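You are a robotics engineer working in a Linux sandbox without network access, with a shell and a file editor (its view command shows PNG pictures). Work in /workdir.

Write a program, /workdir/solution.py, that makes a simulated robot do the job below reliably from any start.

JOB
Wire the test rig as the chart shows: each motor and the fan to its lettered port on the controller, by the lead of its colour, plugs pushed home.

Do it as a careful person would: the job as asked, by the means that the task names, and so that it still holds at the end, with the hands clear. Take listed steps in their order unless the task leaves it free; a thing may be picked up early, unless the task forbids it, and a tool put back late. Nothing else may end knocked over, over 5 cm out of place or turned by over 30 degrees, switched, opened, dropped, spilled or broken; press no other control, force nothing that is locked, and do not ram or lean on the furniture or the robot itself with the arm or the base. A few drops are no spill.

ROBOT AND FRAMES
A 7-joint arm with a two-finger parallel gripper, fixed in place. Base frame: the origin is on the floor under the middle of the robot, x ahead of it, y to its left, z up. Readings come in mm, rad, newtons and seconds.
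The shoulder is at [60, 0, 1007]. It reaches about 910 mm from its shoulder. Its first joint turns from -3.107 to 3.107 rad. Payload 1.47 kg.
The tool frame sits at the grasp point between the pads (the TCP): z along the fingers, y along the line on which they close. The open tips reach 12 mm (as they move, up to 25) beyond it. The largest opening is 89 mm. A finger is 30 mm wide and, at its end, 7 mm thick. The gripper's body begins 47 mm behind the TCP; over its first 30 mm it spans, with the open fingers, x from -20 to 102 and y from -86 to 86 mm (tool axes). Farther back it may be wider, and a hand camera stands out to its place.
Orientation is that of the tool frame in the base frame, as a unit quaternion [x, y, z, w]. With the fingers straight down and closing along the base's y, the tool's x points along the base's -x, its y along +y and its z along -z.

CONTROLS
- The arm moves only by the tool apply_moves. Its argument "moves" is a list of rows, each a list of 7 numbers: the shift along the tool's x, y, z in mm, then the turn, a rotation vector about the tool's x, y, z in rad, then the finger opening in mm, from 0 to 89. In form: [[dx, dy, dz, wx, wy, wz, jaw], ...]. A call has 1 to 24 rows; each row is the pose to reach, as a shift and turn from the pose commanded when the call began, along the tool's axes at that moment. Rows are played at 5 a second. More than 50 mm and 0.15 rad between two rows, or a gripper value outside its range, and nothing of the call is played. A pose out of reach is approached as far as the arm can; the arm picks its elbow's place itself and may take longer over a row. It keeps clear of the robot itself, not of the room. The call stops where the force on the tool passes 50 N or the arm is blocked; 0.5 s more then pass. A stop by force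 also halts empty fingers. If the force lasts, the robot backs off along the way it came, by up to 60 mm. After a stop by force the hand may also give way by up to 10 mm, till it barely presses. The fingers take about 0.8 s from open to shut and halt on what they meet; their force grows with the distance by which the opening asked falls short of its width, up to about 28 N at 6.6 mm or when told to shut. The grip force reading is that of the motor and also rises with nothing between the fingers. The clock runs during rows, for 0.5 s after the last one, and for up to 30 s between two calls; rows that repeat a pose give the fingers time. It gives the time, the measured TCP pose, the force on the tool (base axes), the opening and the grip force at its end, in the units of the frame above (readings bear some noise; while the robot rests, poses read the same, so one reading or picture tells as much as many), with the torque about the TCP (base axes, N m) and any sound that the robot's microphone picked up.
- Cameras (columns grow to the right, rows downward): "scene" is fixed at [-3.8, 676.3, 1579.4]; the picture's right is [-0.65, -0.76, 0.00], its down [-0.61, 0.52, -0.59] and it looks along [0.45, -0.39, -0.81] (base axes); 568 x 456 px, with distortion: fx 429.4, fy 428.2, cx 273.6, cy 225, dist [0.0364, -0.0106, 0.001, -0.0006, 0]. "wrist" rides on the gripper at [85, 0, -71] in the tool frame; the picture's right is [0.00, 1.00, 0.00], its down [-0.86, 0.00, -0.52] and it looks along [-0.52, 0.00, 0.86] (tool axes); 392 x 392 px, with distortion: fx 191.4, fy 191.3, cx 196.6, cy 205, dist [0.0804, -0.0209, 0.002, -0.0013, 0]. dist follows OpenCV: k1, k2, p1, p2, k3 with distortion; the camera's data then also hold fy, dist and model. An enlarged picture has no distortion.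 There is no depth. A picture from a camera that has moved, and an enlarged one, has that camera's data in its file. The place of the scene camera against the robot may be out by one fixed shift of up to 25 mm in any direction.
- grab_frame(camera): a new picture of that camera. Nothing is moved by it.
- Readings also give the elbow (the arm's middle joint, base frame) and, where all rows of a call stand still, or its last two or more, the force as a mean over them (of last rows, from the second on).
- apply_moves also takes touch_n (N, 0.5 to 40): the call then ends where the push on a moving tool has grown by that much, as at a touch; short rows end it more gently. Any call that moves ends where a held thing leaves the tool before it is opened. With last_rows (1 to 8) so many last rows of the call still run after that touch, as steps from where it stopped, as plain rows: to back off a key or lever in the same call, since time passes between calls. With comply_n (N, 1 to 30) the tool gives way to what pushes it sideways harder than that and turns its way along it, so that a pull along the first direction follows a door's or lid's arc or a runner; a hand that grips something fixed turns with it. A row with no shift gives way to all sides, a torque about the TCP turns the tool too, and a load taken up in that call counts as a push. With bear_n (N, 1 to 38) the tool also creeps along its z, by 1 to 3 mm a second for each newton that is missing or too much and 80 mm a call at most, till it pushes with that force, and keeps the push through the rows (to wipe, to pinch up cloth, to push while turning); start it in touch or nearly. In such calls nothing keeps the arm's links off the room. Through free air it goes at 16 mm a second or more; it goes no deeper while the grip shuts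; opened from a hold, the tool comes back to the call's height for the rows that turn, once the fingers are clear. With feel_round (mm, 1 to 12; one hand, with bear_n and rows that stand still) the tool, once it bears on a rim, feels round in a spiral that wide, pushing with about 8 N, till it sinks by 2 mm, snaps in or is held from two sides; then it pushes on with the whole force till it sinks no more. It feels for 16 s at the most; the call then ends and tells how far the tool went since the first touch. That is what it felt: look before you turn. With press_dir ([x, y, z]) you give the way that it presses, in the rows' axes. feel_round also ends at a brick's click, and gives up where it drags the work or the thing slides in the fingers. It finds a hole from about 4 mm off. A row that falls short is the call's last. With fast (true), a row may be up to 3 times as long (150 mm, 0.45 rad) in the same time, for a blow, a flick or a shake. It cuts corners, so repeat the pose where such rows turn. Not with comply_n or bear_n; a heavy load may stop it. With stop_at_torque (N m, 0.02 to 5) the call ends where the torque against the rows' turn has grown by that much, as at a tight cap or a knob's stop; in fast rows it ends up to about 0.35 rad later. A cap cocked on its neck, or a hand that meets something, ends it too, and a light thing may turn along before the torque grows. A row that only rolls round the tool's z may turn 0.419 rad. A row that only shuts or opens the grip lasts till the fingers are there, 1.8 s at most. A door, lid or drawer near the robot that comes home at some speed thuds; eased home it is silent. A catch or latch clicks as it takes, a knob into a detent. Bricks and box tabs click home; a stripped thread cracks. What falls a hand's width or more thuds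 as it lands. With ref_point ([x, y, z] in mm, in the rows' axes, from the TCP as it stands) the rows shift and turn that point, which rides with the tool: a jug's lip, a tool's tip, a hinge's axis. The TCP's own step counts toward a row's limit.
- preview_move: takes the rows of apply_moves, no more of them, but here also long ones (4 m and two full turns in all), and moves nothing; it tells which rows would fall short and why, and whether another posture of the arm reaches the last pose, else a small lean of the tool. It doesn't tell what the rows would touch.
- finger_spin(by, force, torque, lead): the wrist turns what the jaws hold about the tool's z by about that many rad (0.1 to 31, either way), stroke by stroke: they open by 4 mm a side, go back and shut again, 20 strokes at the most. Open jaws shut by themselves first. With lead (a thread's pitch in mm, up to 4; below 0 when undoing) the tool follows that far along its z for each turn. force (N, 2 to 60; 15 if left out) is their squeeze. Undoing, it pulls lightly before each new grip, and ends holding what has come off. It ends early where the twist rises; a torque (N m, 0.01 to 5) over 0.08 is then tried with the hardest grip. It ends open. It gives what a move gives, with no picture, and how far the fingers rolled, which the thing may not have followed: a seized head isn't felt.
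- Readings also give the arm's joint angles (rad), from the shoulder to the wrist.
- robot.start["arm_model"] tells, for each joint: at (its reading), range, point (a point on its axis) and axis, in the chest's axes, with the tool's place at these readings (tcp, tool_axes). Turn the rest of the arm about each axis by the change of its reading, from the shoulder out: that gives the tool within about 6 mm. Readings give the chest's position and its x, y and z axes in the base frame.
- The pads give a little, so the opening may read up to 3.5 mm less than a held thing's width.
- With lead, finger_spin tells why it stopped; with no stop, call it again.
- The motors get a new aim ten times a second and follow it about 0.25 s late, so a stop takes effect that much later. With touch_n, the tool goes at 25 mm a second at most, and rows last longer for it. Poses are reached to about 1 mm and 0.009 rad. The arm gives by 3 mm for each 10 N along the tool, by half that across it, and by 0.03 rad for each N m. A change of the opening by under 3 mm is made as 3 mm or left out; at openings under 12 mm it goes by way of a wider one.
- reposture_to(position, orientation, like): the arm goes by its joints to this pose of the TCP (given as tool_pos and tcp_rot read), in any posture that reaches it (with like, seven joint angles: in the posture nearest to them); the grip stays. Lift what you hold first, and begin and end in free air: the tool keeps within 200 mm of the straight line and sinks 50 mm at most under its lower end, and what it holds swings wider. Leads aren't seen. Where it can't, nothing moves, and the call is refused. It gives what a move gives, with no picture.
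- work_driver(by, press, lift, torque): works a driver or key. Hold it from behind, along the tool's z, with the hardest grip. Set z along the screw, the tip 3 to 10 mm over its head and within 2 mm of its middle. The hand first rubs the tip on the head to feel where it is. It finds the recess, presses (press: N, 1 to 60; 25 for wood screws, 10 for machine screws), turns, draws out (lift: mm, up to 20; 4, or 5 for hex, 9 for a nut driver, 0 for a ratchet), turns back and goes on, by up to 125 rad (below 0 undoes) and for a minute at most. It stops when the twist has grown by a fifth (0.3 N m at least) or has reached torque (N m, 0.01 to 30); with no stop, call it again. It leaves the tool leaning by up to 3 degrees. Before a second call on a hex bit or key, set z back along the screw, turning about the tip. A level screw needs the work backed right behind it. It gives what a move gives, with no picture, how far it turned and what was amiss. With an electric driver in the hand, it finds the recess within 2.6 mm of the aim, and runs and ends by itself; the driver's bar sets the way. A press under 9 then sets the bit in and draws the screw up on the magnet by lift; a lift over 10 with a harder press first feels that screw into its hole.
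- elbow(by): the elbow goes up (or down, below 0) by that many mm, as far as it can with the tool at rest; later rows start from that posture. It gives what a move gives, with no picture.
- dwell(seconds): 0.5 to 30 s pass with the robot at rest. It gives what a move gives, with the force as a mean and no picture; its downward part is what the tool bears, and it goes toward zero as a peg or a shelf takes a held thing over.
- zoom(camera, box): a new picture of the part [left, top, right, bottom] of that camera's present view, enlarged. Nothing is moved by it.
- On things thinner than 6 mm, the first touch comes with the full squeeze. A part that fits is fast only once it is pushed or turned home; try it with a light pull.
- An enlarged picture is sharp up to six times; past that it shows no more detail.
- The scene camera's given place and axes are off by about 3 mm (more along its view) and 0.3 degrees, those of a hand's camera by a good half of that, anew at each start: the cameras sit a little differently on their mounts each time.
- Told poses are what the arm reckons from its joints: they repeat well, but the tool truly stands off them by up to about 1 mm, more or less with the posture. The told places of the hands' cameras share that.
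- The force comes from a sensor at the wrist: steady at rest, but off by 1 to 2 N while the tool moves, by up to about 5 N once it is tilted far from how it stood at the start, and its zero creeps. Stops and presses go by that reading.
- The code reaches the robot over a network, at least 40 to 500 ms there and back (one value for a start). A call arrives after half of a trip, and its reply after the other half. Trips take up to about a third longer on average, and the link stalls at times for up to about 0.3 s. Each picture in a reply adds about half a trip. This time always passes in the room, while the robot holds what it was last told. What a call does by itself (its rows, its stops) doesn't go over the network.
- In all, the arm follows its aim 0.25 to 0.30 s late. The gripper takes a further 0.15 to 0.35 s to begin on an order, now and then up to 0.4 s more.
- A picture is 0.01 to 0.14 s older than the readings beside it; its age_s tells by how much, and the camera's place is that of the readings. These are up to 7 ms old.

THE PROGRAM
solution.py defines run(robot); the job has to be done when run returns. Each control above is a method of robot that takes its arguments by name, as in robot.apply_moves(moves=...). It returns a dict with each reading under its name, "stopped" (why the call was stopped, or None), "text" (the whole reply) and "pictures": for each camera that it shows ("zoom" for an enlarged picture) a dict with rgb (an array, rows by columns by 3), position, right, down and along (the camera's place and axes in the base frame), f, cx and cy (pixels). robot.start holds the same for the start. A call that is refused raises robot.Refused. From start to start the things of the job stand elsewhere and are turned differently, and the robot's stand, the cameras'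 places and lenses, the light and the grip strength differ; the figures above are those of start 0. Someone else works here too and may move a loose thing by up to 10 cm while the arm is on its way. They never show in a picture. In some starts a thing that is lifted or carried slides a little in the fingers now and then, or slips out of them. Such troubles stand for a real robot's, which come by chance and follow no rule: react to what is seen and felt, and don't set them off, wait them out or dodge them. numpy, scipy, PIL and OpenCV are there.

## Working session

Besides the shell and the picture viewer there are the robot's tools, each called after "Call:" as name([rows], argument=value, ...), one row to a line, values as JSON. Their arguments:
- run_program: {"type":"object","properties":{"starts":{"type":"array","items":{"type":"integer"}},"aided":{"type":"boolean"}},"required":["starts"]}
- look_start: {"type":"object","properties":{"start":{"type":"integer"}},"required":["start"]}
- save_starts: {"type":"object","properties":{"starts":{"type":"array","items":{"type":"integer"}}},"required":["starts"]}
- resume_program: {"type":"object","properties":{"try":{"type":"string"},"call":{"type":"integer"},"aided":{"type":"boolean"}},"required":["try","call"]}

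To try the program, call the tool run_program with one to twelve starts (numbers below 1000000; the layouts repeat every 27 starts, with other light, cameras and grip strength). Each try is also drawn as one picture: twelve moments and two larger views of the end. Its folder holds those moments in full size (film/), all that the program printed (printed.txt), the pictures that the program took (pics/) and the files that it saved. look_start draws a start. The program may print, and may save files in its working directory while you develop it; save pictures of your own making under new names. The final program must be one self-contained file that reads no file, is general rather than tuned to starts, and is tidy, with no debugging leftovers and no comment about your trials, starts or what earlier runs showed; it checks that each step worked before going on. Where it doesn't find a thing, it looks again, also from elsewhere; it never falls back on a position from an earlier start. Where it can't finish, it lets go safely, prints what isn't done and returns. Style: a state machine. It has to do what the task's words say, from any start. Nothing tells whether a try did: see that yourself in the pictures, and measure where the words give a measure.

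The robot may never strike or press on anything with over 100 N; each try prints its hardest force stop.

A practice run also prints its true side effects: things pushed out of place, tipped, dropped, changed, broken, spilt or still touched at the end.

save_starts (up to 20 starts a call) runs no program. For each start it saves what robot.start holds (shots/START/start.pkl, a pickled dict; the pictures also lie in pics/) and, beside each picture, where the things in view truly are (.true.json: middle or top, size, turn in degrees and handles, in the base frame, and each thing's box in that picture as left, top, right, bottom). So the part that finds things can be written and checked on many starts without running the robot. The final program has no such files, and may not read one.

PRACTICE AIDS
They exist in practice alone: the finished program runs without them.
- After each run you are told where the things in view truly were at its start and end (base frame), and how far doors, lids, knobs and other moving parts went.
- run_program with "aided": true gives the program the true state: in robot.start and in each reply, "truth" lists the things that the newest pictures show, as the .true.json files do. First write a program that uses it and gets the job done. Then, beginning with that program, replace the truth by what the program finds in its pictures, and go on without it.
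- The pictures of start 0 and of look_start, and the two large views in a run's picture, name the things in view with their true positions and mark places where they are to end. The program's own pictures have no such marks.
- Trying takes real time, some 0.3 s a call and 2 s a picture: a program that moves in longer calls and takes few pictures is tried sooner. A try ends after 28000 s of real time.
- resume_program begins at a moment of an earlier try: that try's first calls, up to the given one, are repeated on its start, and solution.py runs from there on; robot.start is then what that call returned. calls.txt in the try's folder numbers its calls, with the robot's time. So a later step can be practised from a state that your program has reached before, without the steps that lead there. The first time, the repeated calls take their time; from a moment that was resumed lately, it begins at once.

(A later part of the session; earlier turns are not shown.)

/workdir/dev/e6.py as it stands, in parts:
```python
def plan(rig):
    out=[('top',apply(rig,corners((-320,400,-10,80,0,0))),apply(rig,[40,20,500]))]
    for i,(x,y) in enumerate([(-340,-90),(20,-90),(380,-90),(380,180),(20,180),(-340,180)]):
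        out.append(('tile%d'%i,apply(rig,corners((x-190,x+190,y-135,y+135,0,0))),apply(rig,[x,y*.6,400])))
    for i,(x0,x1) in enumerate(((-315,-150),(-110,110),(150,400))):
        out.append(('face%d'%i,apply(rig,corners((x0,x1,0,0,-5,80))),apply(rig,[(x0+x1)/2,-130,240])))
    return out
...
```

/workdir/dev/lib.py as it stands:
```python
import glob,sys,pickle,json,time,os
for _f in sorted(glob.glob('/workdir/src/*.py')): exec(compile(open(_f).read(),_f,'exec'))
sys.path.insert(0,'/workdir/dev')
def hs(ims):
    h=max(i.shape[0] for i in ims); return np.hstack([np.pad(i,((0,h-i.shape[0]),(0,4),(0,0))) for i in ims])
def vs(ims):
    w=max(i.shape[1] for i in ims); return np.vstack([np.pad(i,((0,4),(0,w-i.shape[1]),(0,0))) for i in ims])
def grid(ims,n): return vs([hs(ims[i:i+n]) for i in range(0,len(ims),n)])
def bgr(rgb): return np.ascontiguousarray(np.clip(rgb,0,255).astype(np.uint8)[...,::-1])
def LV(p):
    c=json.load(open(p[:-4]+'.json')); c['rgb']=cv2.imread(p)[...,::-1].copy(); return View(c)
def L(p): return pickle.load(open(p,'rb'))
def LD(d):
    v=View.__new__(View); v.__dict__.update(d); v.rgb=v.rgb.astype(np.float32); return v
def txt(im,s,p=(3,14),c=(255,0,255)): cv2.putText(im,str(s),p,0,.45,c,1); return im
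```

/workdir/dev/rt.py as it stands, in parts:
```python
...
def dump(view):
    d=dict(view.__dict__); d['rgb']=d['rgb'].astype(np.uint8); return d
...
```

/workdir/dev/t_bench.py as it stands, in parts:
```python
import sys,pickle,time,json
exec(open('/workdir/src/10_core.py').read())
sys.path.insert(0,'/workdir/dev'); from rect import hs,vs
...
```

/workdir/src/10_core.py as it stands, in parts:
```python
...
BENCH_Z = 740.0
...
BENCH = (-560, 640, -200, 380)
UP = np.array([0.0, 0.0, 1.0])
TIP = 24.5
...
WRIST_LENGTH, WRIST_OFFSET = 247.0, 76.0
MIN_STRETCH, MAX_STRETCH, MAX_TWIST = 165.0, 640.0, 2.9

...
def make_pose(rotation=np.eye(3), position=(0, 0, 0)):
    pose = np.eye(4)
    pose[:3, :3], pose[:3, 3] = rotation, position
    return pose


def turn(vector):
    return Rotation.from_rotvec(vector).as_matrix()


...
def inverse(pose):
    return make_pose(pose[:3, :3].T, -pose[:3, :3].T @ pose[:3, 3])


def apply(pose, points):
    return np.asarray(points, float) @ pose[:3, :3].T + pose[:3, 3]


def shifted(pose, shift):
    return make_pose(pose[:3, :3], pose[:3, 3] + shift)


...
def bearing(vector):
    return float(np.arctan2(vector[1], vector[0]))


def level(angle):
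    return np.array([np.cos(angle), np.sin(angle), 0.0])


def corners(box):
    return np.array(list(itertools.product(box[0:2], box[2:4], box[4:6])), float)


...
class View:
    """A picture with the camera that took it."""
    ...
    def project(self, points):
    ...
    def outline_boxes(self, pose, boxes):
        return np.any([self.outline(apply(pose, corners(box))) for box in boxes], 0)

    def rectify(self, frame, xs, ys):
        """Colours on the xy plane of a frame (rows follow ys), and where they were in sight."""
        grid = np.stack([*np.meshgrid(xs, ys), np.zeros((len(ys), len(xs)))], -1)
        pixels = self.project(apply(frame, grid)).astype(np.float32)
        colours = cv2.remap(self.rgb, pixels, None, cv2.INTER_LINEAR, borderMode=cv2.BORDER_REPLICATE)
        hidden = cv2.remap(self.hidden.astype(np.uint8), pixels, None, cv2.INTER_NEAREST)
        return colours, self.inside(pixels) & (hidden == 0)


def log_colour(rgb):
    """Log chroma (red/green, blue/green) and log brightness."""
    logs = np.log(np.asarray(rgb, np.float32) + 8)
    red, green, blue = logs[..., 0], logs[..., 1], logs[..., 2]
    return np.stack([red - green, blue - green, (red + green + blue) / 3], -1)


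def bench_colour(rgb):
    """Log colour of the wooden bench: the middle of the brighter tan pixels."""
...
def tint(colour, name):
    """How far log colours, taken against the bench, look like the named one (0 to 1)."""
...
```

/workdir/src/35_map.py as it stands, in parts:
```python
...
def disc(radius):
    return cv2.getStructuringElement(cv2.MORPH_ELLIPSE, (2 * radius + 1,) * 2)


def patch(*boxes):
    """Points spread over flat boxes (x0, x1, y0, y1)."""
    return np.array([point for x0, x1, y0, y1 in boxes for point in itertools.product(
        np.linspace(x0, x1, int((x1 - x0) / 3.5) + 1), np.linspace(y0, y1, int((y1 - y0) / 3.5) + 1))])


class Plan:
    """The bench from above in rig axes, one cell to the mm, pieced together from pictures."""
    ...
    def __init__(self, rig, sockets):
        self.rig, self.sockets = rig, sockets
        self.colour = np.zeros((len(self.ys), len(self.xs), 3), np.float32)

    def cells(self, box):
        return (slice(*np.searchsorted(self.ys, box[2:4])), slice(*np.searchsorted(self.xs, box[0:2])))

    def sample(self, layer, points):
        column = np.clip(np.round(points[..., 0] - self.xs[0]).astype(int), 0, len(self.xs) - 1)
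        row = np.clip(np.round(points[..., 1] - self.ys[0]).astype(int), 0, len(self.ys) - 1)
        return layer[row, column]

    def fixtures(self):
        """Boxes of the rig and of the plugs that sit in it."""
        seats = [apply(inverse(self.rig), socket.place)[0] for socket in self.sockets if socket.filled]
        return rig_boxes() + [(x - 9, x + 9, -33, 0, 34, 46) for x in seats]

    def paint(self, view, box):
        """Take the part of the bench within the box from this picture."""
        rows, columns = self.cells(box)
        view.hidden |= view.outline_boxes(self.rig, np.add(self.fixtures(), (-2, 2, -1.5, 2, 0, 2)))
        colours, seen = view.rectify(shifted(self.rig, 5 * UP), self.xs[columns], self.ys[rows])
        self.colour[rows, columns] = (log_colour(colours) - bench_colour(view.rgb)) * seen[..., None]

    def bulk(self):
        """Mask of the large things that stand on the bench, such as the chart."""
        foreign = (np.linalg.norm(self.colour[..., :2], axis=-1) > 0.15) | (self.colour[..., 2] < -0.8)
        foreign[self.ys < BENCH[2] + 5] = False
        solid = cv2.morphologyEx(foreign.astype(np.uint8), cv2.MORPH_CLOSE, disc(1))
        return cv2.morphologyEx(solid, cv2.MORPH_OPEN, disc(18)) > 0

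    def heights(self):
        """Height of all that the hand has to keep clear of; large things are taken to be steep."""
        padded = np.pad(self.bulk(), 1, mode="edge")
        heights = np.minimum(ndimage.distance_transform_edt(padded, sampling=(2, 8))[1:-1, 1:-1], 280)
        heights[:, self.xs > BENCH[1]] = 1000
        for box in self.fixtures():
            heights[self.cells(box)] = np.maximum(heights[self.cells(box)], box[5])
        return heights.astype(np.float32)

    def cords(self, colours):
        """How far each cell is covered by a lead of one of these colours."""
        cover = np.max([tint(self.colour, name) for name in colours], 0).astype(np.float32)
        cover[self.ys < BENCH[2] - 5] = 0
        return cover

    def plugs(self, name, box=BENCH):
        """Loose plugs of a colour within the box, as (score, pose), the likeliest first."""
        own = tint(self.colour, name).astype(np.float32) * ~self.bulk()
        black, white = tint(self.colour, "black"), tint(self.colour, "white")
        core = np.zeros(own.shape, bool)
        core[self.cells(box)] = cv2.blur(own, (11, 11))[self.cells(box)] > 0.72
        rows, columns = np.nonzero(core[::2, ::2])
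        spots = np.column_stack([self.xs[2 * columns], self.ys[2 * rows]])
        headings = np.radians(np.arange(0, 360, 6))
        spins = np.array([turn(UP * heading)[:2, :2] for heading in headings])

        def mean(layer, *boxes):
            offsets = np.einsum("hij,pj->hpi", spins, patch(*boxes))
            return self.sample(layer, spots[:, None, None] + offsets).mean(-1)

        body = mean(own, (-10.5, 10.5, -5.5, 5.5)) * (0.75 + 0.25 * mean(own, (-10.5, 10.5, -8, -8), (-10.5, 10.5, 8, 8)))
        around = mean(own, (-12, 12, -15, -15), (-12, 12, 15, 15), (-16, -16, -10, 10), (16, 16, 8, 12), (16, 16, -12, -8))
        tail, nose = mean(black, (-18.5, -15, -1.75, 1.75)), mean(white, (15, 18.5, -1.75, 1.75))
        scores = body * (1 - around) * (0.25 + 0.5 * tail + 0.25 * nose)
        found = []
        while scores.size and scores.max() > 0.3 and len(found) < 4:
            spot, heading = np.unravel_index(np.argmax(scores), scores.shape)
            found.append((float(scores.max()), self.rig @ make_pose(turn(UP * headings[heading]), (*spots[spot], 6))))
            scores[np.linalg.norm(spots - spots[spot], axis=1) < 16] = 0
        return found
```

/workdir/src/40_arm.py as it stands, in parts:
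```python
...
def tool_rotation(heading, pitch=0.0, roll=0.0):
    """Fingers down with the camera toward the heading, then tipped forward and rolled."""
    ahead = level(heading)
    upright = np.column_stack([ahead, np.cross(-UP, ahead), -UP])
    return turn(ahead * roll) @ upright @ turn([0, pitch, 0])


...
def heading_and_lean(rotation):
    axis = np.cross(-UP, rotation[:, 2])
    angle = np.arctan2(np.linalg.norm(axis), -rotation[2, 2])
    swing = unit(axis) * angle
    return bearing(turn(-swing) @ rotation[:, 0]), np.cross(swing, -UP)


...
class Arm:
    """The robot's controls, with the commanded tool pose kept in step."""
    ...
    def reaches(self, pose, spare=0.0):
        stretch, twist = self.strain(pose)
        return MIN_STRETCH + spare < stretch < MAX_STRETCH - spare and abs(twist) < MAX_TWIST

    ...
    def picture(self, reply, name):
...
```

View /workdir/v/a.png

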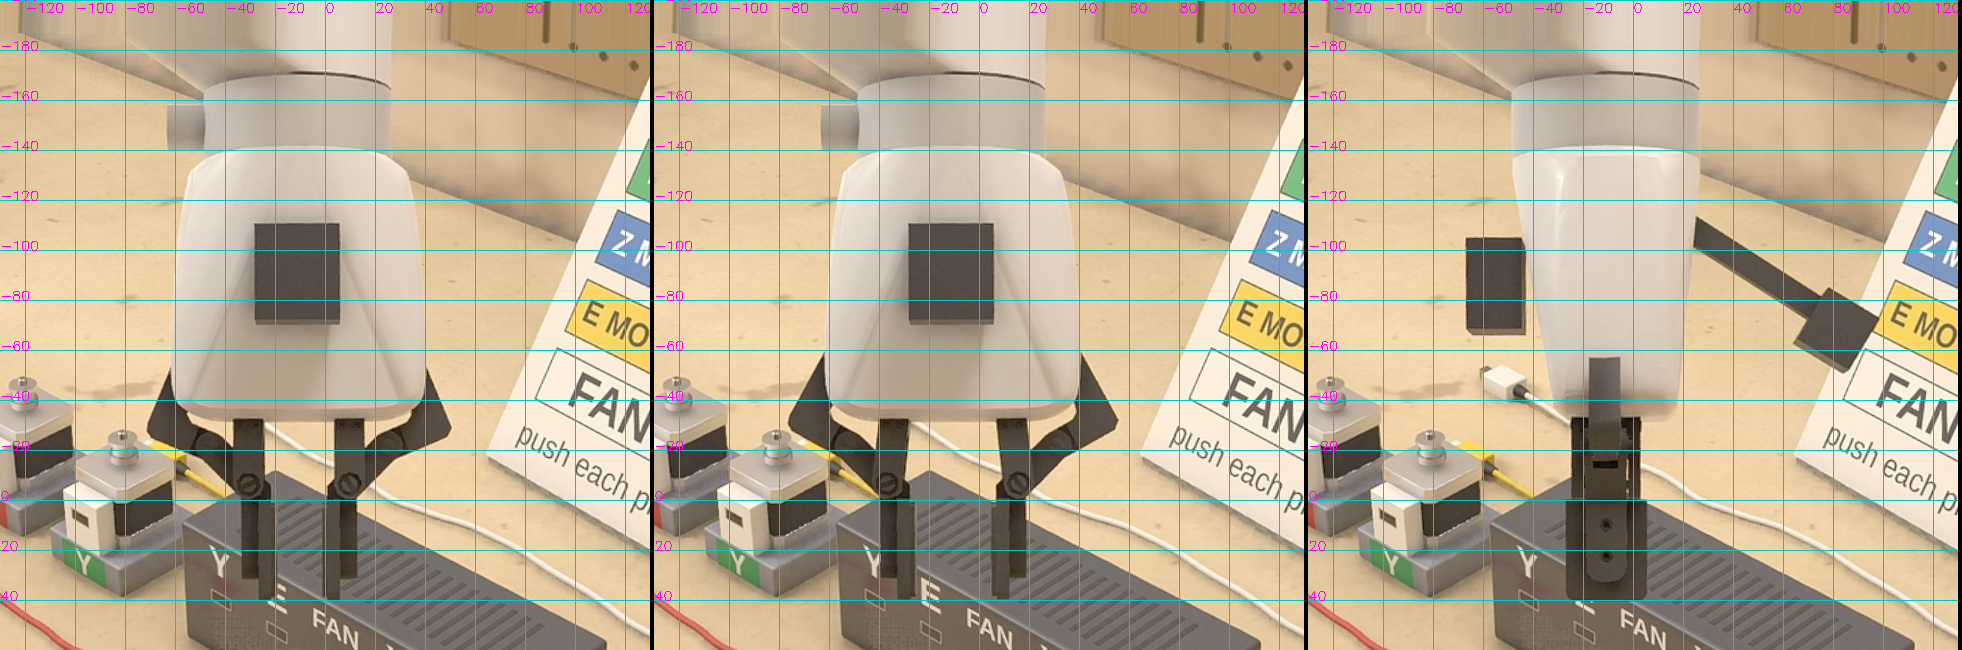

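```bash
cd /workdir; python3 - <<'E'
s=open('src/35_map.py').read()
a=s.index("    def paint(self"); b=s.index("        core = np.zeros")
s=s[:a]+'''    def paint(self, view, box):
        """Take the part of the bench within the box from this picture."""
        rows, columns = self.cells(box)
        frame = shifted(self.rig, 5 * UP)
        colours, seen = view.rectify(frame, self.xs[columns], self.ys[rows])
        shadow = view.outline_boxes(self.rig, np.add(self.fixtures(), (-3, 3, -1.5, 3, 0, 2)))
        free = view.rectify(frame, self.xs[columns], self.ys[rows], shadow)[1]
        colours = (log_colour(colours) - bench_colour(view.rgb)) * free[..., None]
        self.colour[rows, columns][seen] = colours[seen]
        self.known[rows, columns] |= seen
        self.bulk = self.find_bulk()
        self.heights = self.find_heights()

    def find_bulk(self):
        """Mask of the large things that stand on the bench, such as the chart."""
        foreign = (np.linalg.norm(self.colour[..., :2], axis=-1) > 0.15) | (self.colour[..., 2] < -0.8)
        foreign[self.ys < BENCH[2] + 5] = False
        solid = cv2.morphologyEx((foreign | ~self.known).astype(np.uint8), cv2.MORPH_CLOSE, disc(1))
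        core = cv2.morphologyEx(solid, cv2.MORPH_OPEN, disc(18))
        return (cv2.dilate(core, disc(5)) > 0) & (solid > 0) & (self.ys[:, None] > BENCH[2])

    def find_heights(self):
        """Height of all that the hand has to keep clear of; large things are taken to be steep."""
        padded = np.pad(self.bulk, 1, mode="edge")
        heights = np.minimum(ndimage.distance_transform_edt(padded, sampling=(2, 8))[1:-1, 1:-1], 280)
        heights[self.ys < 150] = np.minimum(heights[self.ys < 150], 50)
        heights[:, self.xs > BENCH[1]] = 1000
        for box in self.fixtures():
            heights[self.cells(box)] = np.maximum(heights[self.cells(box)], box[5])
        return heights.astype(np.float32)

    def layer(self, name):
        """How far each cell shows the colour. The fringe of a blue thing would pass for white."""
        cover = tint(self.colour, name).astype(np.float32) * ~self.bulk
        if name == "white":
            cover *= 1 - cv2.dilate(tint(self.colour, "blue").astype(np.float32), disc(2))
        cover[self.ys < BENCH[2] - (2 if name in ("white", "black") else 25)] = 0
        return cover

    def plugs(self, name, box=None):
        """Loose plugs of a colour within the box, as (score, pose), the likeliest first."""
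        box = box or (BENCH[0], BENCH[1], BENCH[2] - 15, BENCH[3])
        own, black, white = self.layer(name), tint(self.colour, "black"), tint(self.colour, "white")
'''+s[b:]
s=s.replace('''        self.colour = np.zeros((len(self.ys), len(self.xs), 3), np.float32)
''','''        self.colour = np.zeros((len(self.ys), len(self.xs), 3), np.float32)
        self.known = np.zeros(self.colour.shape[:2], bool)
        self.bulk = self.heights = None
''')
open('src/35_map.py','w').write(s)
s=open('src/10_core.py').read()
s=s.replace("def rectify(self, frame, xs, ys):","def rectify(self, frame, xs, ys, shadow=False):")
s=s.replace("cv2.remap(self.hidden.astype(np.uint8), pixels","cv2.remap((self.hidden | shadow).astype(np.uint8), pixels")
open('src/10_core.py','w').write(s)
E
cat > src/50_grasp.py <<'E'


# ---------------------------------------------------------------- choosing grasps

@dataclass
class Grasp:
    """A tool pose to close the fingers at. A firm grasp is good enough to push a plug home."""
    pose: np.ndarray
    opening: float
    firm: bool
    cost: float


def hand_points(opening):
    """Points over the underside and flanks of the hand and its camera, in tool axes."""
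    half = opening / 2
    outlines = (
        (16, ((half, TIP), (half + 7, TIP), (half + 7, -14))),
        (8, ((half + 14, 17), (half + 14, -14), (half + 19, -21))),
        (7, ((half + 19, -21), (half + 31, -31), (half + 44, -35), (half + 53, -42), (50, -70))),
        (26, ((0, -46), (51, -46))), (32, ((51, -46), (51, -100))), (38, ((51, -100), (45, -260))))
    points = []
    for length, outline in outlines:
        for start, end in zip(outline, outline[1:]):
            for y, z in np.linspace(start, end, int(np.hypot(*np.subtract(end, start)) / 5) + 2):
                points += [(x, side * y, z) for x in np.linspace(-length, length, 5) for side in (-1, 1)]
    for x, z in ((-56, -80), (-38, -80), (50, -106), (76, -76), (96, -63), (104, -75), (111, -88)):
        points += [(x, y, z) for y in (-22, -11, 0, 11, 22)]
    return np.array(points)


def clearance(plan, pose, points, margin=3):
    """Least height of the points over the obstacles within the margin of them."""
    local = apply(inverse(plan.rig) @ pose, points)
    nearby = local[:, None] + np.array([(1, 0, 0), (-1, 0, 0), (0, 1, 0), (0, -1, 0)]) * margin
    heights = plan.sample(plan.heights, nearby).max(1)
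    return np.min(local[:, 2] - heights, where=heights > 0, initial=100)


def pinch_pose(centre, heading, pitch, roll, opening, front, floor):
    """Tool pose around a thing, its pads ending front mm ahead of the centre and just over the floor."""
    rotation = tool_rotation(heading, pitch, roll)
    tips = corners((-16, 16, -opening / 2 - 7, opening / 2 + 7, TIP, TIP)) @ rotation.T
    ahead = level(heading)
    conditions = np.array([rotation[:, 1], ahead, UP])
    values = (0, front - (tips @ ahead).max(), floor + 0.5 - centre[2] - tips[:, 2].min())
    return make_pose(rotation, centre + np.linalg.solve(conditions, values))


def plug_grasp(arm, plan, plug, others):
    """The best grasp on a plug that lies at this pose, or None. others is the layer of other leads."""
    centre, heading = plug[:3, 3], bearing(plug[:3, 0])
    slope = np.arcsin(plug[2, 0])
    floor = max(BENCH_Z, centre[2] - 7.5)
    grasps = []
    for opening in (28.0, 24.0):
        hand = hand_points(opening)
        pads = patch((-16, 16, 9.5, opening / 2 + 7), (-16, 16, -opening / 2 - 7, -9.5))
        pads = np.column_stack([pads, np.full(len(pads), TIP)])
        for backward, pitch, roll in itertools.product(
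                (False, True), (5, 12, 20, 28, 36, -5, -14, -22), (0, 5, -5, 10, -10, 14, -14, 18, -18)):
            firm = not backward and -6 < pitch < 13 and abs(roll) < 11
            tilt = np.radians(pitch) + (-slope if backward else slope)
            front = max(8.5, 32 * np.cos(tilt) - 7) if pitch > 13 else 8.5
            pose = pinch_pose(centre, heading + np.pi * backward, tilt, np.radians(roll), opening, front, floor)
            above = shifted(pose, -20 * pose[:3, 2])
            if not (arm.reaches(pose) and arm.reaches(shifted(above, 60 * UP))):
                continue
            if min(clearance(plan, pose, hand), clearance(plan, above, hand)) < 3:
                continue
            fouled = plan.sample(others, apply(inverse(plan.rig) @ pose, pads)).mean()
            cost = 0.1 * abs(pitch - 5) + 0.3 * abs(roll) + 3 * (not firm) + (opening < 28) + 60 * fouled
            grasps.append(Grasp(pose, opening, firm, cost))
    return min(grasps, key=lambda grasp: grasp.cost, default=None)
E
sed -i 's/MIN_STRETCH, MAX_STRETCH, MAX_TWIST = 165.0, 640.0, 2.9/MIN_STRETCH, MAX_STRETCH, MAX_TWIST = 152.0, 642.0, 2.9/' src/10_core.py
cat > dev/t_grasp.py <<'E'
exec(open('/workdir/dev/lib.py').read())
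R=L('dev/rigs.pkl'); TR={}
class Rb: pass
for i in range(27):
    r=Rb(); r.start=L(f'shots/{i}/start.pkl'); a=Arm(r); v=View(r.start['pictures']['scene'])
    T=[t for t in json.load(open(f'shots/{i}/pics/000_scene.true.json'))['things'] if 'plug' in t['name']]
    sh=[]
    for t in T:
        b=t['box']; uv=np.array([b[0]+b[2],b[1]+b[3]])/2-.5
        f=optimize.least_squares(lambda d:v.project(np.add(t['centre'],[*d,0]))-uv,[0,0]); sh.append(f.x)
    sh=np.array([*np.median(sh,0),0]); v.pose[:3,3]-=sh; rig=shifted(R[i],-sh); TR[i]=rig
    P=Plan(rig,[]); P.paint(v,(-560,680,-260,380)); P.known[:]=True; P.colour[P.ys<175]=0; P.colour[:,(P.xs>330)|(P.xs<-330)]=0; P.bulk=P.find_bulk(); P.heights=P.find_heights()
    s=''
    for t in T:
        p=make_pose(turn(UP*np.radians(t['yaw']+90)),t['centre']); g=plug_grasp(a,P,p,np.zeros(P.known.shape)); l=apply(inverse(rig),p[:3,3])
        rr=np.linalg.norm((p[:3,3]-a.shoulder)[:2])
        if g is None: d='NONE'
        else:
            h,lean=heading_and_lean(g.pose[:3,:3]); d='%s%d,%d'%('F' if g.firm else 't',np.degrees(lean@level(h)),np.degrees(lean@level(h+np.pi/2)))
        if t['name'][0] in 'yw' or not(g and g.firm): s+=' %s(%d,%d r%d)%s'%(t['name'][0],l[0],l[1],rr,d)
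    print(i,'d0=%d l0=%d'%((rig[:3,3]-a.shoulder)@rig[:3,1],(rig[:3,3]-a.shoulder)@rig[:3,0]),s)
pickle.dump(TR,open('dev/rigs_true.pkl','wb'))
E
time python3 dev/t_grasp.py
```

```text
0 d0=526 l0=96  g(-16,-38 r494)t4,18 y(-233,101 r643)F-4,0 y(278,131 r757)F11,5 w(-366,163 r741)F4,-5 w(197,138 r726)F11,0
1 d0=526 l0=98  g(-53,-35 r492)t4,18 y(-273,103 r653)F4,5 y(237,132 r739)F12,0 w(-228,179 r717)F5,0 w(336,170 r821)t19,18
2 d0=477 l0=-6  b(43,-48 r430)t4,-14 y(-268,122 r659)F4,0 y(245,133 r655)F5,0 w(-237,157 r680)F4,0 w(327,168 r721)F5,0
3 d0=528 l0=87  y(-151,97 r629)F-5,0 y(359,143 r807)t35,5 w(-429,131 r743)F12,0 w(132,100 r666)F-4,-5
4 d0=558 l0=45  y(-234,135 r719)F5,0 y(278,148 r777)F11,10 w(-387,126 r766)F4,-10 w(168,226 r813)t11,18
5 d0=477 l0=44  y(-181,117 r611)F4,0 y(330,156 r737)F11,0 w(-304,141 r671)F5,0 w(257,91 r644)t11,-14
6 d0=425 l0=135  y(-201,95 r525)t4,-10 y(297,171 r737)F11,0 w(-397,87 r575)F5,0 w(165,133 r634)F4,0
7 d0=459 l0=177  y(-239,107 r569)F5,0 y(273,107 r723)F11,-5 w(-292,182 r652)F5,0 w(270,166 r769)F11,5Traceback (most recent call last):
  File "/workdir/dev/t_grasp.py", line 9, in <module>
    b=t['box']; uv=np.array([b[0]+b[2],b[1]+b[3]])/2-.5
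      ~^^^^^^^
KeyError: 'box'

real	0m11.497s
user	0m11.047s
sys	0m0.569s
```

```bash
cd /workdir && ls -la . src dev && wc -l src/*.py && cat src/10_core.py src/20_rig.py
```

```text
.:
total 56
drwxr-xr-x  9 agent agent  4096 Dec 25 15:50 .
drwxr-xr-x 22 root  root   4096 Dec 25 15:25 ..
drwxr-xr-x  2 agent agent  4096 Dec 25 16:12 dev
drwxr-xr-x  2 agent agent  4096 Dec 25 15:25 pics
drwxr-xr-x 24 agent agent  4096 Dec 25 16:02 runs
drwxr-xr-x 29 agent agent  4096 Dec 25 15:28 shots
-rw-r--r--  1 agent agent 19123 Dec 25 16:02 solution.py
drwxr-xr-x  2 agent agent  4096 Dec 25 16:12 src
drwxr-xr-x  3 agent agent  4096 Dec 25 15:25 start0
drwxr-xr-x  2 agent agent  4096 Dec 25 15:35 v

dev:
total 88
drwxr-xr-x 2 agent agent 4096 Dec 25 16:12 .
drwxr-xr-x 9 agent agent 4096 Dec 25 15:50 ..
-rw-r--r-- 1 agent agent 3702 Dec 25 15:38 base.py
-rwxr-xr-x 1 agent agent  190 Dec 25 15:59 build.sh
-rw-r--r-- 1 agent agent  955 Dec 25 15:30 e1.py
-rw-r--r-- 1 agent agent 2143 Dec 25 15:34 e2.py
-rw-r--r-- 1 agent agent 1660 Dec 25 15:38 e3.py
-rw-r--r-- 1 agent agent 1531 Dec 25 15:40 e4.py
-rw-r--r-- 1 agent agent  594 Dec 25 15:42 e5.py
-rw-r--r-- 1 agent agent  803 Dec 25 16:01 e6.py
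-rw-r--r-- 1 agent agent 1440 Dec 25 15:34 kin.py
-rw-r--r-- 1 agent agent  903 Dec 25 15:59 lib.py
-rw-r--r-- 1 agent agent  722 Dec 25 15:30 mont.py
-rw-r--r-- 1 agent agent 1825 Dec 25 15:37 rect.py
-rw-r--r-- 1 agent agent 4496 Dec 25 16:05 rigs.pkl
-rw-r--r-- 1 agent agent  477 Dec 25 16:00 rt.py
-rw-r--r-- 1 agent agent  726 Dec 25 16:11 t.py
-rw-r--r-- 1 agent agent  859 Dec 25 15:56 t_bench.py
-rw-r--r-- 1 agent agent 1427 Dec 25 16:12 t_grasp.py
-rw-r--r-- 1 agent agent 1133 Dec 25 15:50 t_rig.py
-rw-r--r-- 1 agent agent  595 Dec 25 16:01 t_view.py

src:
total 48
drwxr-xr-x 2 agent agent 4096 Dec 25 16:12 .
drwxr-xr-x 9 agent agent 4096 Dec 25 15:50 ..
-rw-r--r-- 1 agent agent 7341 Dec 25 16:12 10_core.py
-rw-r--r-- 1 agent agent 7981 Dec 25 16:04 20_rig.py
-rw-r--r-- 1 agent agent 5453 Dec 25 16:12 35_map.py
-rw-r--r-- 1 agent agent 8194 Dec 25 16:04 40_arm.py
-rw-r--r-- 1 agent agent 3830 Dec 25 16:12 50_grasp.py
  198 src/10_core.py
  142 src/20_rig.py
  103 src/35_map.py
  172 src/40_arm.py
   74 src/50_grasp.py
  689 total
"""Wire the test rig: each motor and the fan to its lettered port, by the lead of its colour.

Lengths are in mm, angles in rad, forces in N. A pose is a 4x4 matrix.
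Rig axes: x to the right as seen from the front, y into the rig, z up; the origin is on the
bench under the middle of the controller's front.
Plug axes: x toward the nose, y across the wide side, z up; the origin is the body's middle.
"""
import itertools
from dataclasses import dataclass

import cv2
import numpy as np
from scipy import ndimage, optimize
from scipy.spatial.transform import Rotation

# Log chroma (red/green, blue/green) of each colour against that of the bench.
CHROMA = {"red": (0.84, 0.21), "green": (-0.9, -0.22), "blue": (-0.55, 0.76),
          "yellow": (0.06, -0.88), "white": (-0.11, 0.25)}

BENCH_Z = 740.0
SOCKET_HEIGHT = 40.0
PORT_XS = (-80.0, -40.0, 0.0, 40.0, 80.0)
DEVICE_XS = (-275.0, -190.0, 190.0, 275.0, 365.0)
CONTROLLER = (-108, 108, 0, 70, 0, 73)
BENCH = (-560, 640, -200, 380)
UP = np.array([0.0, 0.0, 1.0])

TIP = 24.5
WIDE_OPEN = 89.0
SAFE_HEIGHT = 130.0
WRIST_LENGTH, WRIST_OFFSET = 247.0, 76.0
MIN_STRETCH, MAX_STRETCH, MAX_TWIST = 152.0, 642.0, 2.9


class Setback(Exception):
    """A step did not work; the hand has to be brought to safety before going on."""


# ---------------------------------------------------------------- geometry

def make_pose(rotation=np.eye(3), position=(0, 0, 0)):
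    pose = np.eye(4)
    pose[:3, :3], pose[:3, 3] = rotation, position
    return pose


def turn(vector):
    return Rotation.from_rotvec(vector).as_matrix()


def rotvec(rotation):
    return Rotation.from_matrix(rotation).as_rotvec()


def inverse(pose):
    return make_pose(pose[:3, :3].T, -pose[:3, :3].T @ pose[:3, 3])


def apply(pose, points):
    return np.asarray(points, float) @ pose[:3, :3].T + pose[:3, 3]


def shifted(pose, shift):
    return make_pose(pose[:3, :3], pose[:3, 3] + shift)


def unit(vector):
    vector = np.asarray(vector, float)
    return vector / np.maximum(np.linalg.norm(vector, axis=-1, keepdims=True), 1e-9)


def wrap(angle):
    return (angle + np.pi) % (2 * np.pi) - np.pi


def bearing(vector):
    return float(np.arctan2(vector[1], vector[0]))


def level(angle):
    return np.array([np.cos(angle), np.sin(angle), 0.0])


def corners(box):
    return np.array(list(itertools.product(box[0:2], box[2:4], box[4:6])), float)


def box_distance(points, boxes):
    """Signed distance of each point from the nearest of the boxes (x0, x1, y0, y1, z0, z1)."""
    boxes = np.asarray(boxes, float)
    points = np.asarray(points, float)[..., None, :]
    gap = np.maximum(boxes[:, 0::2] - points, points - boxes[:, 1::2])
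    outside = np.linalg.norm(np.maximum(gap, 0), axis=-1)
    return (outside + np.minimum(gap.max(-1), 0)).min(-1)


def device_boxes(x, fan=False):
    """Base, socket housing and body of a motor or of the fan."""
    boxes = [(x - 29, x + 29, -1, 66, 0, 20), (x - 14, x + 14, 0, 12, 20, 52)]
    if fan:
        return boxes + [(x - 27, x + 27, 12, 48, 20, 80)]
    return boxes + [(x - 21, x + 21, 12, 54, 20, 62), (x - 8, x + 8, 25, 41, 62, 86)]


def rig_boxes():
    boxes = [CONTROLLER, (-130, 130, 24, 46, 0, 5)]
    for x in DEVICE_XS:
        boxes += device_boxes(x, fan=x == DEVICE_XS[-1])
    return boxes


# ---------------------------------------------------------------- pictures

class View:
    """A picture with the camera that took it."""

    def __init__(self, picture):
        self.rgb = np.asarray(picture["rgb"], np.float32)
        axes = np.column_stack([picture[key] for key in ("right", "down", "along")])
        self.pose = make_pose(Rotation.from_matrix(axes).as_matrix(), picture["position"])
        self.focal = np.array([picture["f"], picture.get("fy", picture["f"])], float)
        self.centre = np.array([picture["cx"], picture["cy"]], float)
        dist = picture.get("dist")
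        self.dist = np.zeros(5) if dist is None else np.asarray(dist, float)
        self.shape = self.rgb.shape[:2]
        self.hidden = np.zeros(self.shape, bool)

    @property
    def origin(self):
        return self.pose[:3, 3]

    def project(self, points):
        local = (np.asarray(points, float) - self.origin) @ self.pose[:3, :3]
        flat = local[..., :2] / np.maximum(local[..., 2:], 1.0)
        if self.dist.any():
            k1, k2, p1, p2, k3 = self.dist
            x, y = flat[..., 0], flat[..., 1]
            r2 = np.minimum(x * x + y * y, 2.5)
            gain = 1 + r2 * (k1 + r2 * (k2 + r2 * k3))
            flat = np.stack([x * gain + 2 * p1 * x * y + p2 * (r2 + 2 * x * x),
                             y * gain + p1 * (r2 + 2 * y * y) + 2 * p2 * x * y], -1)
        return flat * self.focal + self.centre

    def inside(self, pixels, margin=0):
        limit = np.array(self.shape[::-1]) - 1 - margin
        return np.all((pixels >= margin) & (pixels <= limit), -1)

    def outline(self, points):
        """Mask of the convex hull of the points."""
        mask = np.zeros(self.shape, np.uint8)
        pixels = np.clip(self.project(points), -4000, 4000)
        cv2.fillConvexPoly(mask, cv2.convexHull(np.round(pixels * 16).astype(np.int32)), 1, shift=4)
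        return mask.astype(bool)

    def outline_boxes(self, pose, boxes):
        return np.any([self.outline(apply(pose, corners(box))) for box in boxes], 0)

    def rectify(self, frame, xs, ys, shadow=False):
        """Colours on the xy plane of a frame (rows follow ys), and where they were in sight."""
        grid = np.stack([*np.meshgrid(xs, ys), np.zeros((len(ys), len(xs)))], -1)
        pixels = self.project(apply(frame, grid)).astype(np.float32)
        colours = cv2.remap(self.rgb, pixels, None, cv2.INTER_LINEAR, borderMode=cv2.BORDER_REPLICATE)
        hidden = cv2.remap((self.hidden | shadow).astype(np.uint8), pixels, None, cv2.INTER_NEAREST)
        return colours, self.inside(pixels) & (hidden == 0)


def log_colour(rgb):
    """Log chroma (red/green, blue/green) and log brightness."""
    logs = np.log(np.asarray(rgb, np.float32) + 8)
    red, green, blue = logs[..., 0], logs[..., 1], logs[..., 2]
    return np.stack([red - green, blue - green, (red + green + blue) / 3], -1)


def bench_colour(rgb):
    """Log colour of the wooden bench: the middle of the brighter tan pixels."""
    logs = log_colour(rgb).reshape(-1, 3)
    tan = logs[(abs(logs[:, 0] - 0.17) < 0.15) & (abs(logs[:, 1] + 0.38) < 0.18)]
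    if len(tan) < 50:
        return np.median(logs, 0)
    return np.median(tan[tan[:, 2] >= np.percentile(tan[:, 2], 40)], 0)


def ramp(value, low, high):
    return np.clip((value - low) / (high - low), 0, 1)


def tint(colour, name):
    """How far log colours, taken against the bench, look like the named one (0 to 1)."""
    if name == "black":
        return ramp(colour[..., 2], -0.55, -0.9) * ramp(np.linalg.norm(colour[..., :2], axis=-1), 0.6, 0.45)
    hue = np.array(CHROMA[name])
    share = colour[..., :2] @ hue / (hue @ hue)
    stray = abs(colour[..., :2] @ [hue[1], -hue[0]]) / (hue @ hue)
    if name == "white":
        return (ramp(share, 0.3, 0.6) * ramp(share, 2.0, 1.6) * ramp(stray, 0.75, 0.5)
                * ramp(colour[..., 2], -0.45, -0.2))
    lowest = 0.55 if name == "blue" else 0.3
    return ramp(share, lowest, lowest + 0.2) * ramp(stray / np.maximum(share, 0.3), 0.55, 0.35)


# ---------------------------------------------------------------- the rig

@dataclass
class Socket:
    """A socket on the controller or on a device; place is the middle of its mouth."""
    place: np.ndarray
    square: bool
    on_controller: bool
    colour: str = ""
    filled: bool = False


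def rig_pose(x, y, heading, z=BENCH_Z):
    """Pose of a rig whose sockets are entered along the heading."""
    return make_pose(turn(UP * (heading - np.pi / 2)), (x, y, z))


def face_frame(rig, point):
    """Axes at a point of the rig's front: x to the right, y up."""
    return make_pose(np.column_stack([rig[:3, 0], UP, -rig[:3, 1]]), point)


def find_rig(view):
    """Rough pose of the rig from one picture, and how well it fits (1 at best)."""
    colour = log_colour(cv2.GaussianBlur(view.rgb, (0, 0), 0.7)) - bench_colour(view.rgb)
    dark = ramp(colour[..., 2], -0.1, -0.3) * ramp(colour[..., 1], 0.02, 0.16) * ~view.hidden
    foreign = np.maximum(ramp(colour[..., 1], 0.08, 0.18), ramp(colour[..., 2], -0.55, -0.9)) * ~view.hidden
    devices = rig_boxes()[2:]

    def misfit(guess):
        pose = rig_pose(guess[0], guess[1], guess[2] / 200)
        box = view.outline_boxes(pose, [CONTROLLER])
        rest = view.outline_boxes(pose, devices) & ~box
        rim = view.outline_boxes(pose, [(-320, 406, -14, 84, 0, 60), (-122, 122, -14, 84, 0, 76)])
        rim &= ~(box | rest)
        parts = (dark[box & ~view.hidden], foreign[rest & ~view.hidden], 1 - foreign[rim & ~view.hidden])
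        if min(len(part) for part in parts) < 150:
            return 0.0
        return -np.prod([part.mean() for part in parts]) ** (1 / 3)

    step = 5.0
    xs, ys = np.arange(-500, 1100, step), np.arange(-1000, 1000, step)
    grid = np.stack([*np.meshgrid(xs, ys), np.full((len(ys), len(xs)), BENCH_Z + 62)], -1)
    pixels = view.project(grid).astype(np.float32)
    top_dark, top_foreign = (cv2.remap(layer.astype(np.float32), pixels, None, cv2.INTER_LINEAR)
                             for layer in (dark, foreign))
    offsets = np.stack([*np.meshgrid(*[np.arange(-80, 81) * step] * 2), np.zeros((161, 161))], -1)
    guesses = []
    for heading in np.radians(np.arange(-120, 121, 4)):
        x, y, _ = np.moveaxis(apply(inverse(rig_pose(0, 0, heading, 0)), offsets), -1, 0)
        row = abs(y - 35) < 25
        masks = (row & (abs(x) < 100), row & (abs(x[..., None] - DEVICE_XS).min(-1) < 20),
                 (abs(abs(y - 35) - 100) < 15) & (abs(x - 40) < 330))
        box, rest, rim = (cv2.filter2D(layer, -1, (mask / mask.sum()).astype(np.float32))
                          for layer, mask in zip((top_dark, top_foreign, top_foreign), masks))
        ahead = grid[..., :2] @ level(heading)[:2]
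        score = box * rest * (1 - rim) * ((ahead > 340) & (np.linalg.norm(grid[..., :2], axis=-1) < 850))
        best = np.unravel_index(np.argmax(score), score.shape)
        guesses.append((score[best], xs[best[1]], ys[best[0]], heading * 200))
    fits = []
    for _, *guess in sorted(guesses, reverse=True)[:4]:
        simplex = np.array(guess) + np.vstack([np.zeros(3), np.eye(3) * 15])
        fits.append(optimize.minimize(misfit, guess, method="Nelder-Mead", options={
            "initial_simplex": simplex, "xatol": 0.5, "fatol": 1e-3, "maxfev": 120}))
    fit = min(fits, key=lambda result: result.fun)
    return rig_pose(fit.x[0], fit.x[1], fit.x[2] / 200), -fit.fun


def match_socket(view, rig, socket, search):
    """Where a socket's mouth shows on the plane of the rig's front, and how well it matches."""
    step = 0.2
    half = np.array([4.6, 4.6] if socket.square else [7.5, 3.9])
    frame = face_frame(rig, socket.place)
    model_xs, model_ys = (np.arange(-count, count + 1) * step for count in ((half + 2.5) / step).astype(int))
    xs, ys = (np.arange(-count, count + 1) * step for count in ((half + 2.5 + search) / step).astype(int))
    colours, seen = view.rectify(frame, xs, ys)
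    shade = np.sqrt(colours.mean(-1))
    shade[~seen] = np.median(shade)
    beyond = np.maximum(abs(model_xs) - half[0], abs(model_ys[:, None]) - half[1])
    tones = (0.0, 1.0, 0.25) if socket.on_controller else (0.0, 0.6, 1.0)
    model = np.select([beyond < -0.85, beyond < 0], tones[:2], tones[2]).astype(np.float32)
    scales = np.linalg.norm(view.project(apply(frame, np.eye(3)[:2])) - view.project(socket.place), axis=1)
    blur = 0.7 / scales / step
    model = cv2.GaussianBlur(model, (0, 0), blur[0], sigmaY=blur[1], borderType=cv2.BORDER_REPLICATE)
    scores = cv2.matchTemplate(shade, model, cv2.TM_CCOEFF_NORMED)
    peak = np.array(np.unravel_index(np.argmax(scores), scores.shape))
    weights = np.maximum(scores - scores.max() + 0.05, 0)
    weights[np.linalg.norm(np.indices(scores.shape) - peak[:, None, None], axis=0) > 1.5 / step] = 0
    row, column = (ndimage.center_of_mass(weights) - (np.array(scores.shape) - 1) / 2) * step
    return apply(frame, [column, row, 0]), float(scores.max())


def read_sign(view, rig, socket):
    """Shape of the lettering that names a socket, and the log colour that it is printed on."""
    span, heights = (18, (9, 30)) if socket.on_controller else (13.5, (-37, -23))
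    colours, _ = view.rectify(face_frame(rig, socket.place),
                              np.arange(-span, span, 0.25), np.arange(*heights, 0.25))
    logs = log_colour(colours)
    ground = np.median(logs.reshape(-1, 3), 0)
    ink = cv2.GaussianBlur(abs(colours.mean(-1) - np.median(colours.mean(-1))), (0, 0), 1.0)
    ink = ramp(ink / np.percentile(ink, 96), 0.35, 0.65)
    middle = np.array(ndimage.center_of_mass(ink))
    spread = np.sqrt((ink * (np.indices(ink.shape) - middle[:, None, None]) ** 2).sum((1, 2)) / ink.sum())
    samples = np.array(np.meshgrid(*[np.linspace(-2.2, 2.2, 28)] * 2, indexing="ij"))
    shape = ndimage.map_coordinates(ink, middle[:, None, None] + samples * spread[:, None, None], order=1)
    shape = ndimage.gaussian_filter(shape, 1.0)
    return unit((shape - shape.mean()).ravel()), ground


def read_rig(rig, views):
    """The rig's true pose and its sockets, each with the colour of the lead that belongs in it."""
    sockets, sources = [], []
    for x in DEVICE_XS + PORT_XS:
        place = apply(rig, [x, 0, SOCKET_HEIGHT])
        view = min(views, key=lambda candidate: abs((candidate.origin - place) @ rig[:3, 0]))
        kinds = [Socket(place, square, x in PORT_XS) for square in (False, True)]
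        (spot, score), socket = max(((match_socket(view, rig, kind, (12, 16)), kind) for kind in kinds),
                                    key=lambda pair: pair[0][1])
        if score < 0.55:
            raise Setback("a socket was not seen")
        ray = spot - view.origin
        socket.place = spot + ray * (BENCH_Z + SOCKET_HEIGHT - spot[2]) / ray[2]
        sockets.append(socket)
        sources.append(view)
    places = apply(inverse(rig), [socket.place for socket in sockets])
    slope, offset = np.polyfit(places[:, 0], places[:, 1], 1)
    middle = places[5:, 0].mean()
    if abs(places[:, 1] - slope * places[:, 0] - offset).max() > 5 or np.ptp(places[5:, 0] - PORT_XS) > 4:
        raise Setback("the sockets are not in a row")
    rig = rig @ make_pose(turn(UP * np.arctan(slope)), (middle, offset + slope * middle, 0))
    shapes, grounds = map(np.array, zip(*(read_sign(view, rig, socket) for view, socket in zip(sources, sockets))))
    likeness = shapes[:5] @ shapes[5:].T
    ports = optimize.linear_sum_assignment(-likeness)[1]
    hues = grounds[:5, :2] - [bench_colour(view.rgb)[:2] for view in sources[:5]]
    colours = optimize.linear_sum_assignment(((hues[:, None] - list(CHROMA.values())) ** 2).sum(-1))[1]
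    for device, (port, colour) in enumerate(zip(ports, colours)):
        if likeness[device, port] < 0.4 or sockets[device].square != sockets[5 + port].square:
            raise Setback("the lettering was not read")
        sockets[device].colour = sockets[5 + port].colour = list(CHROMA)[colour]
    return rig, sockets
```

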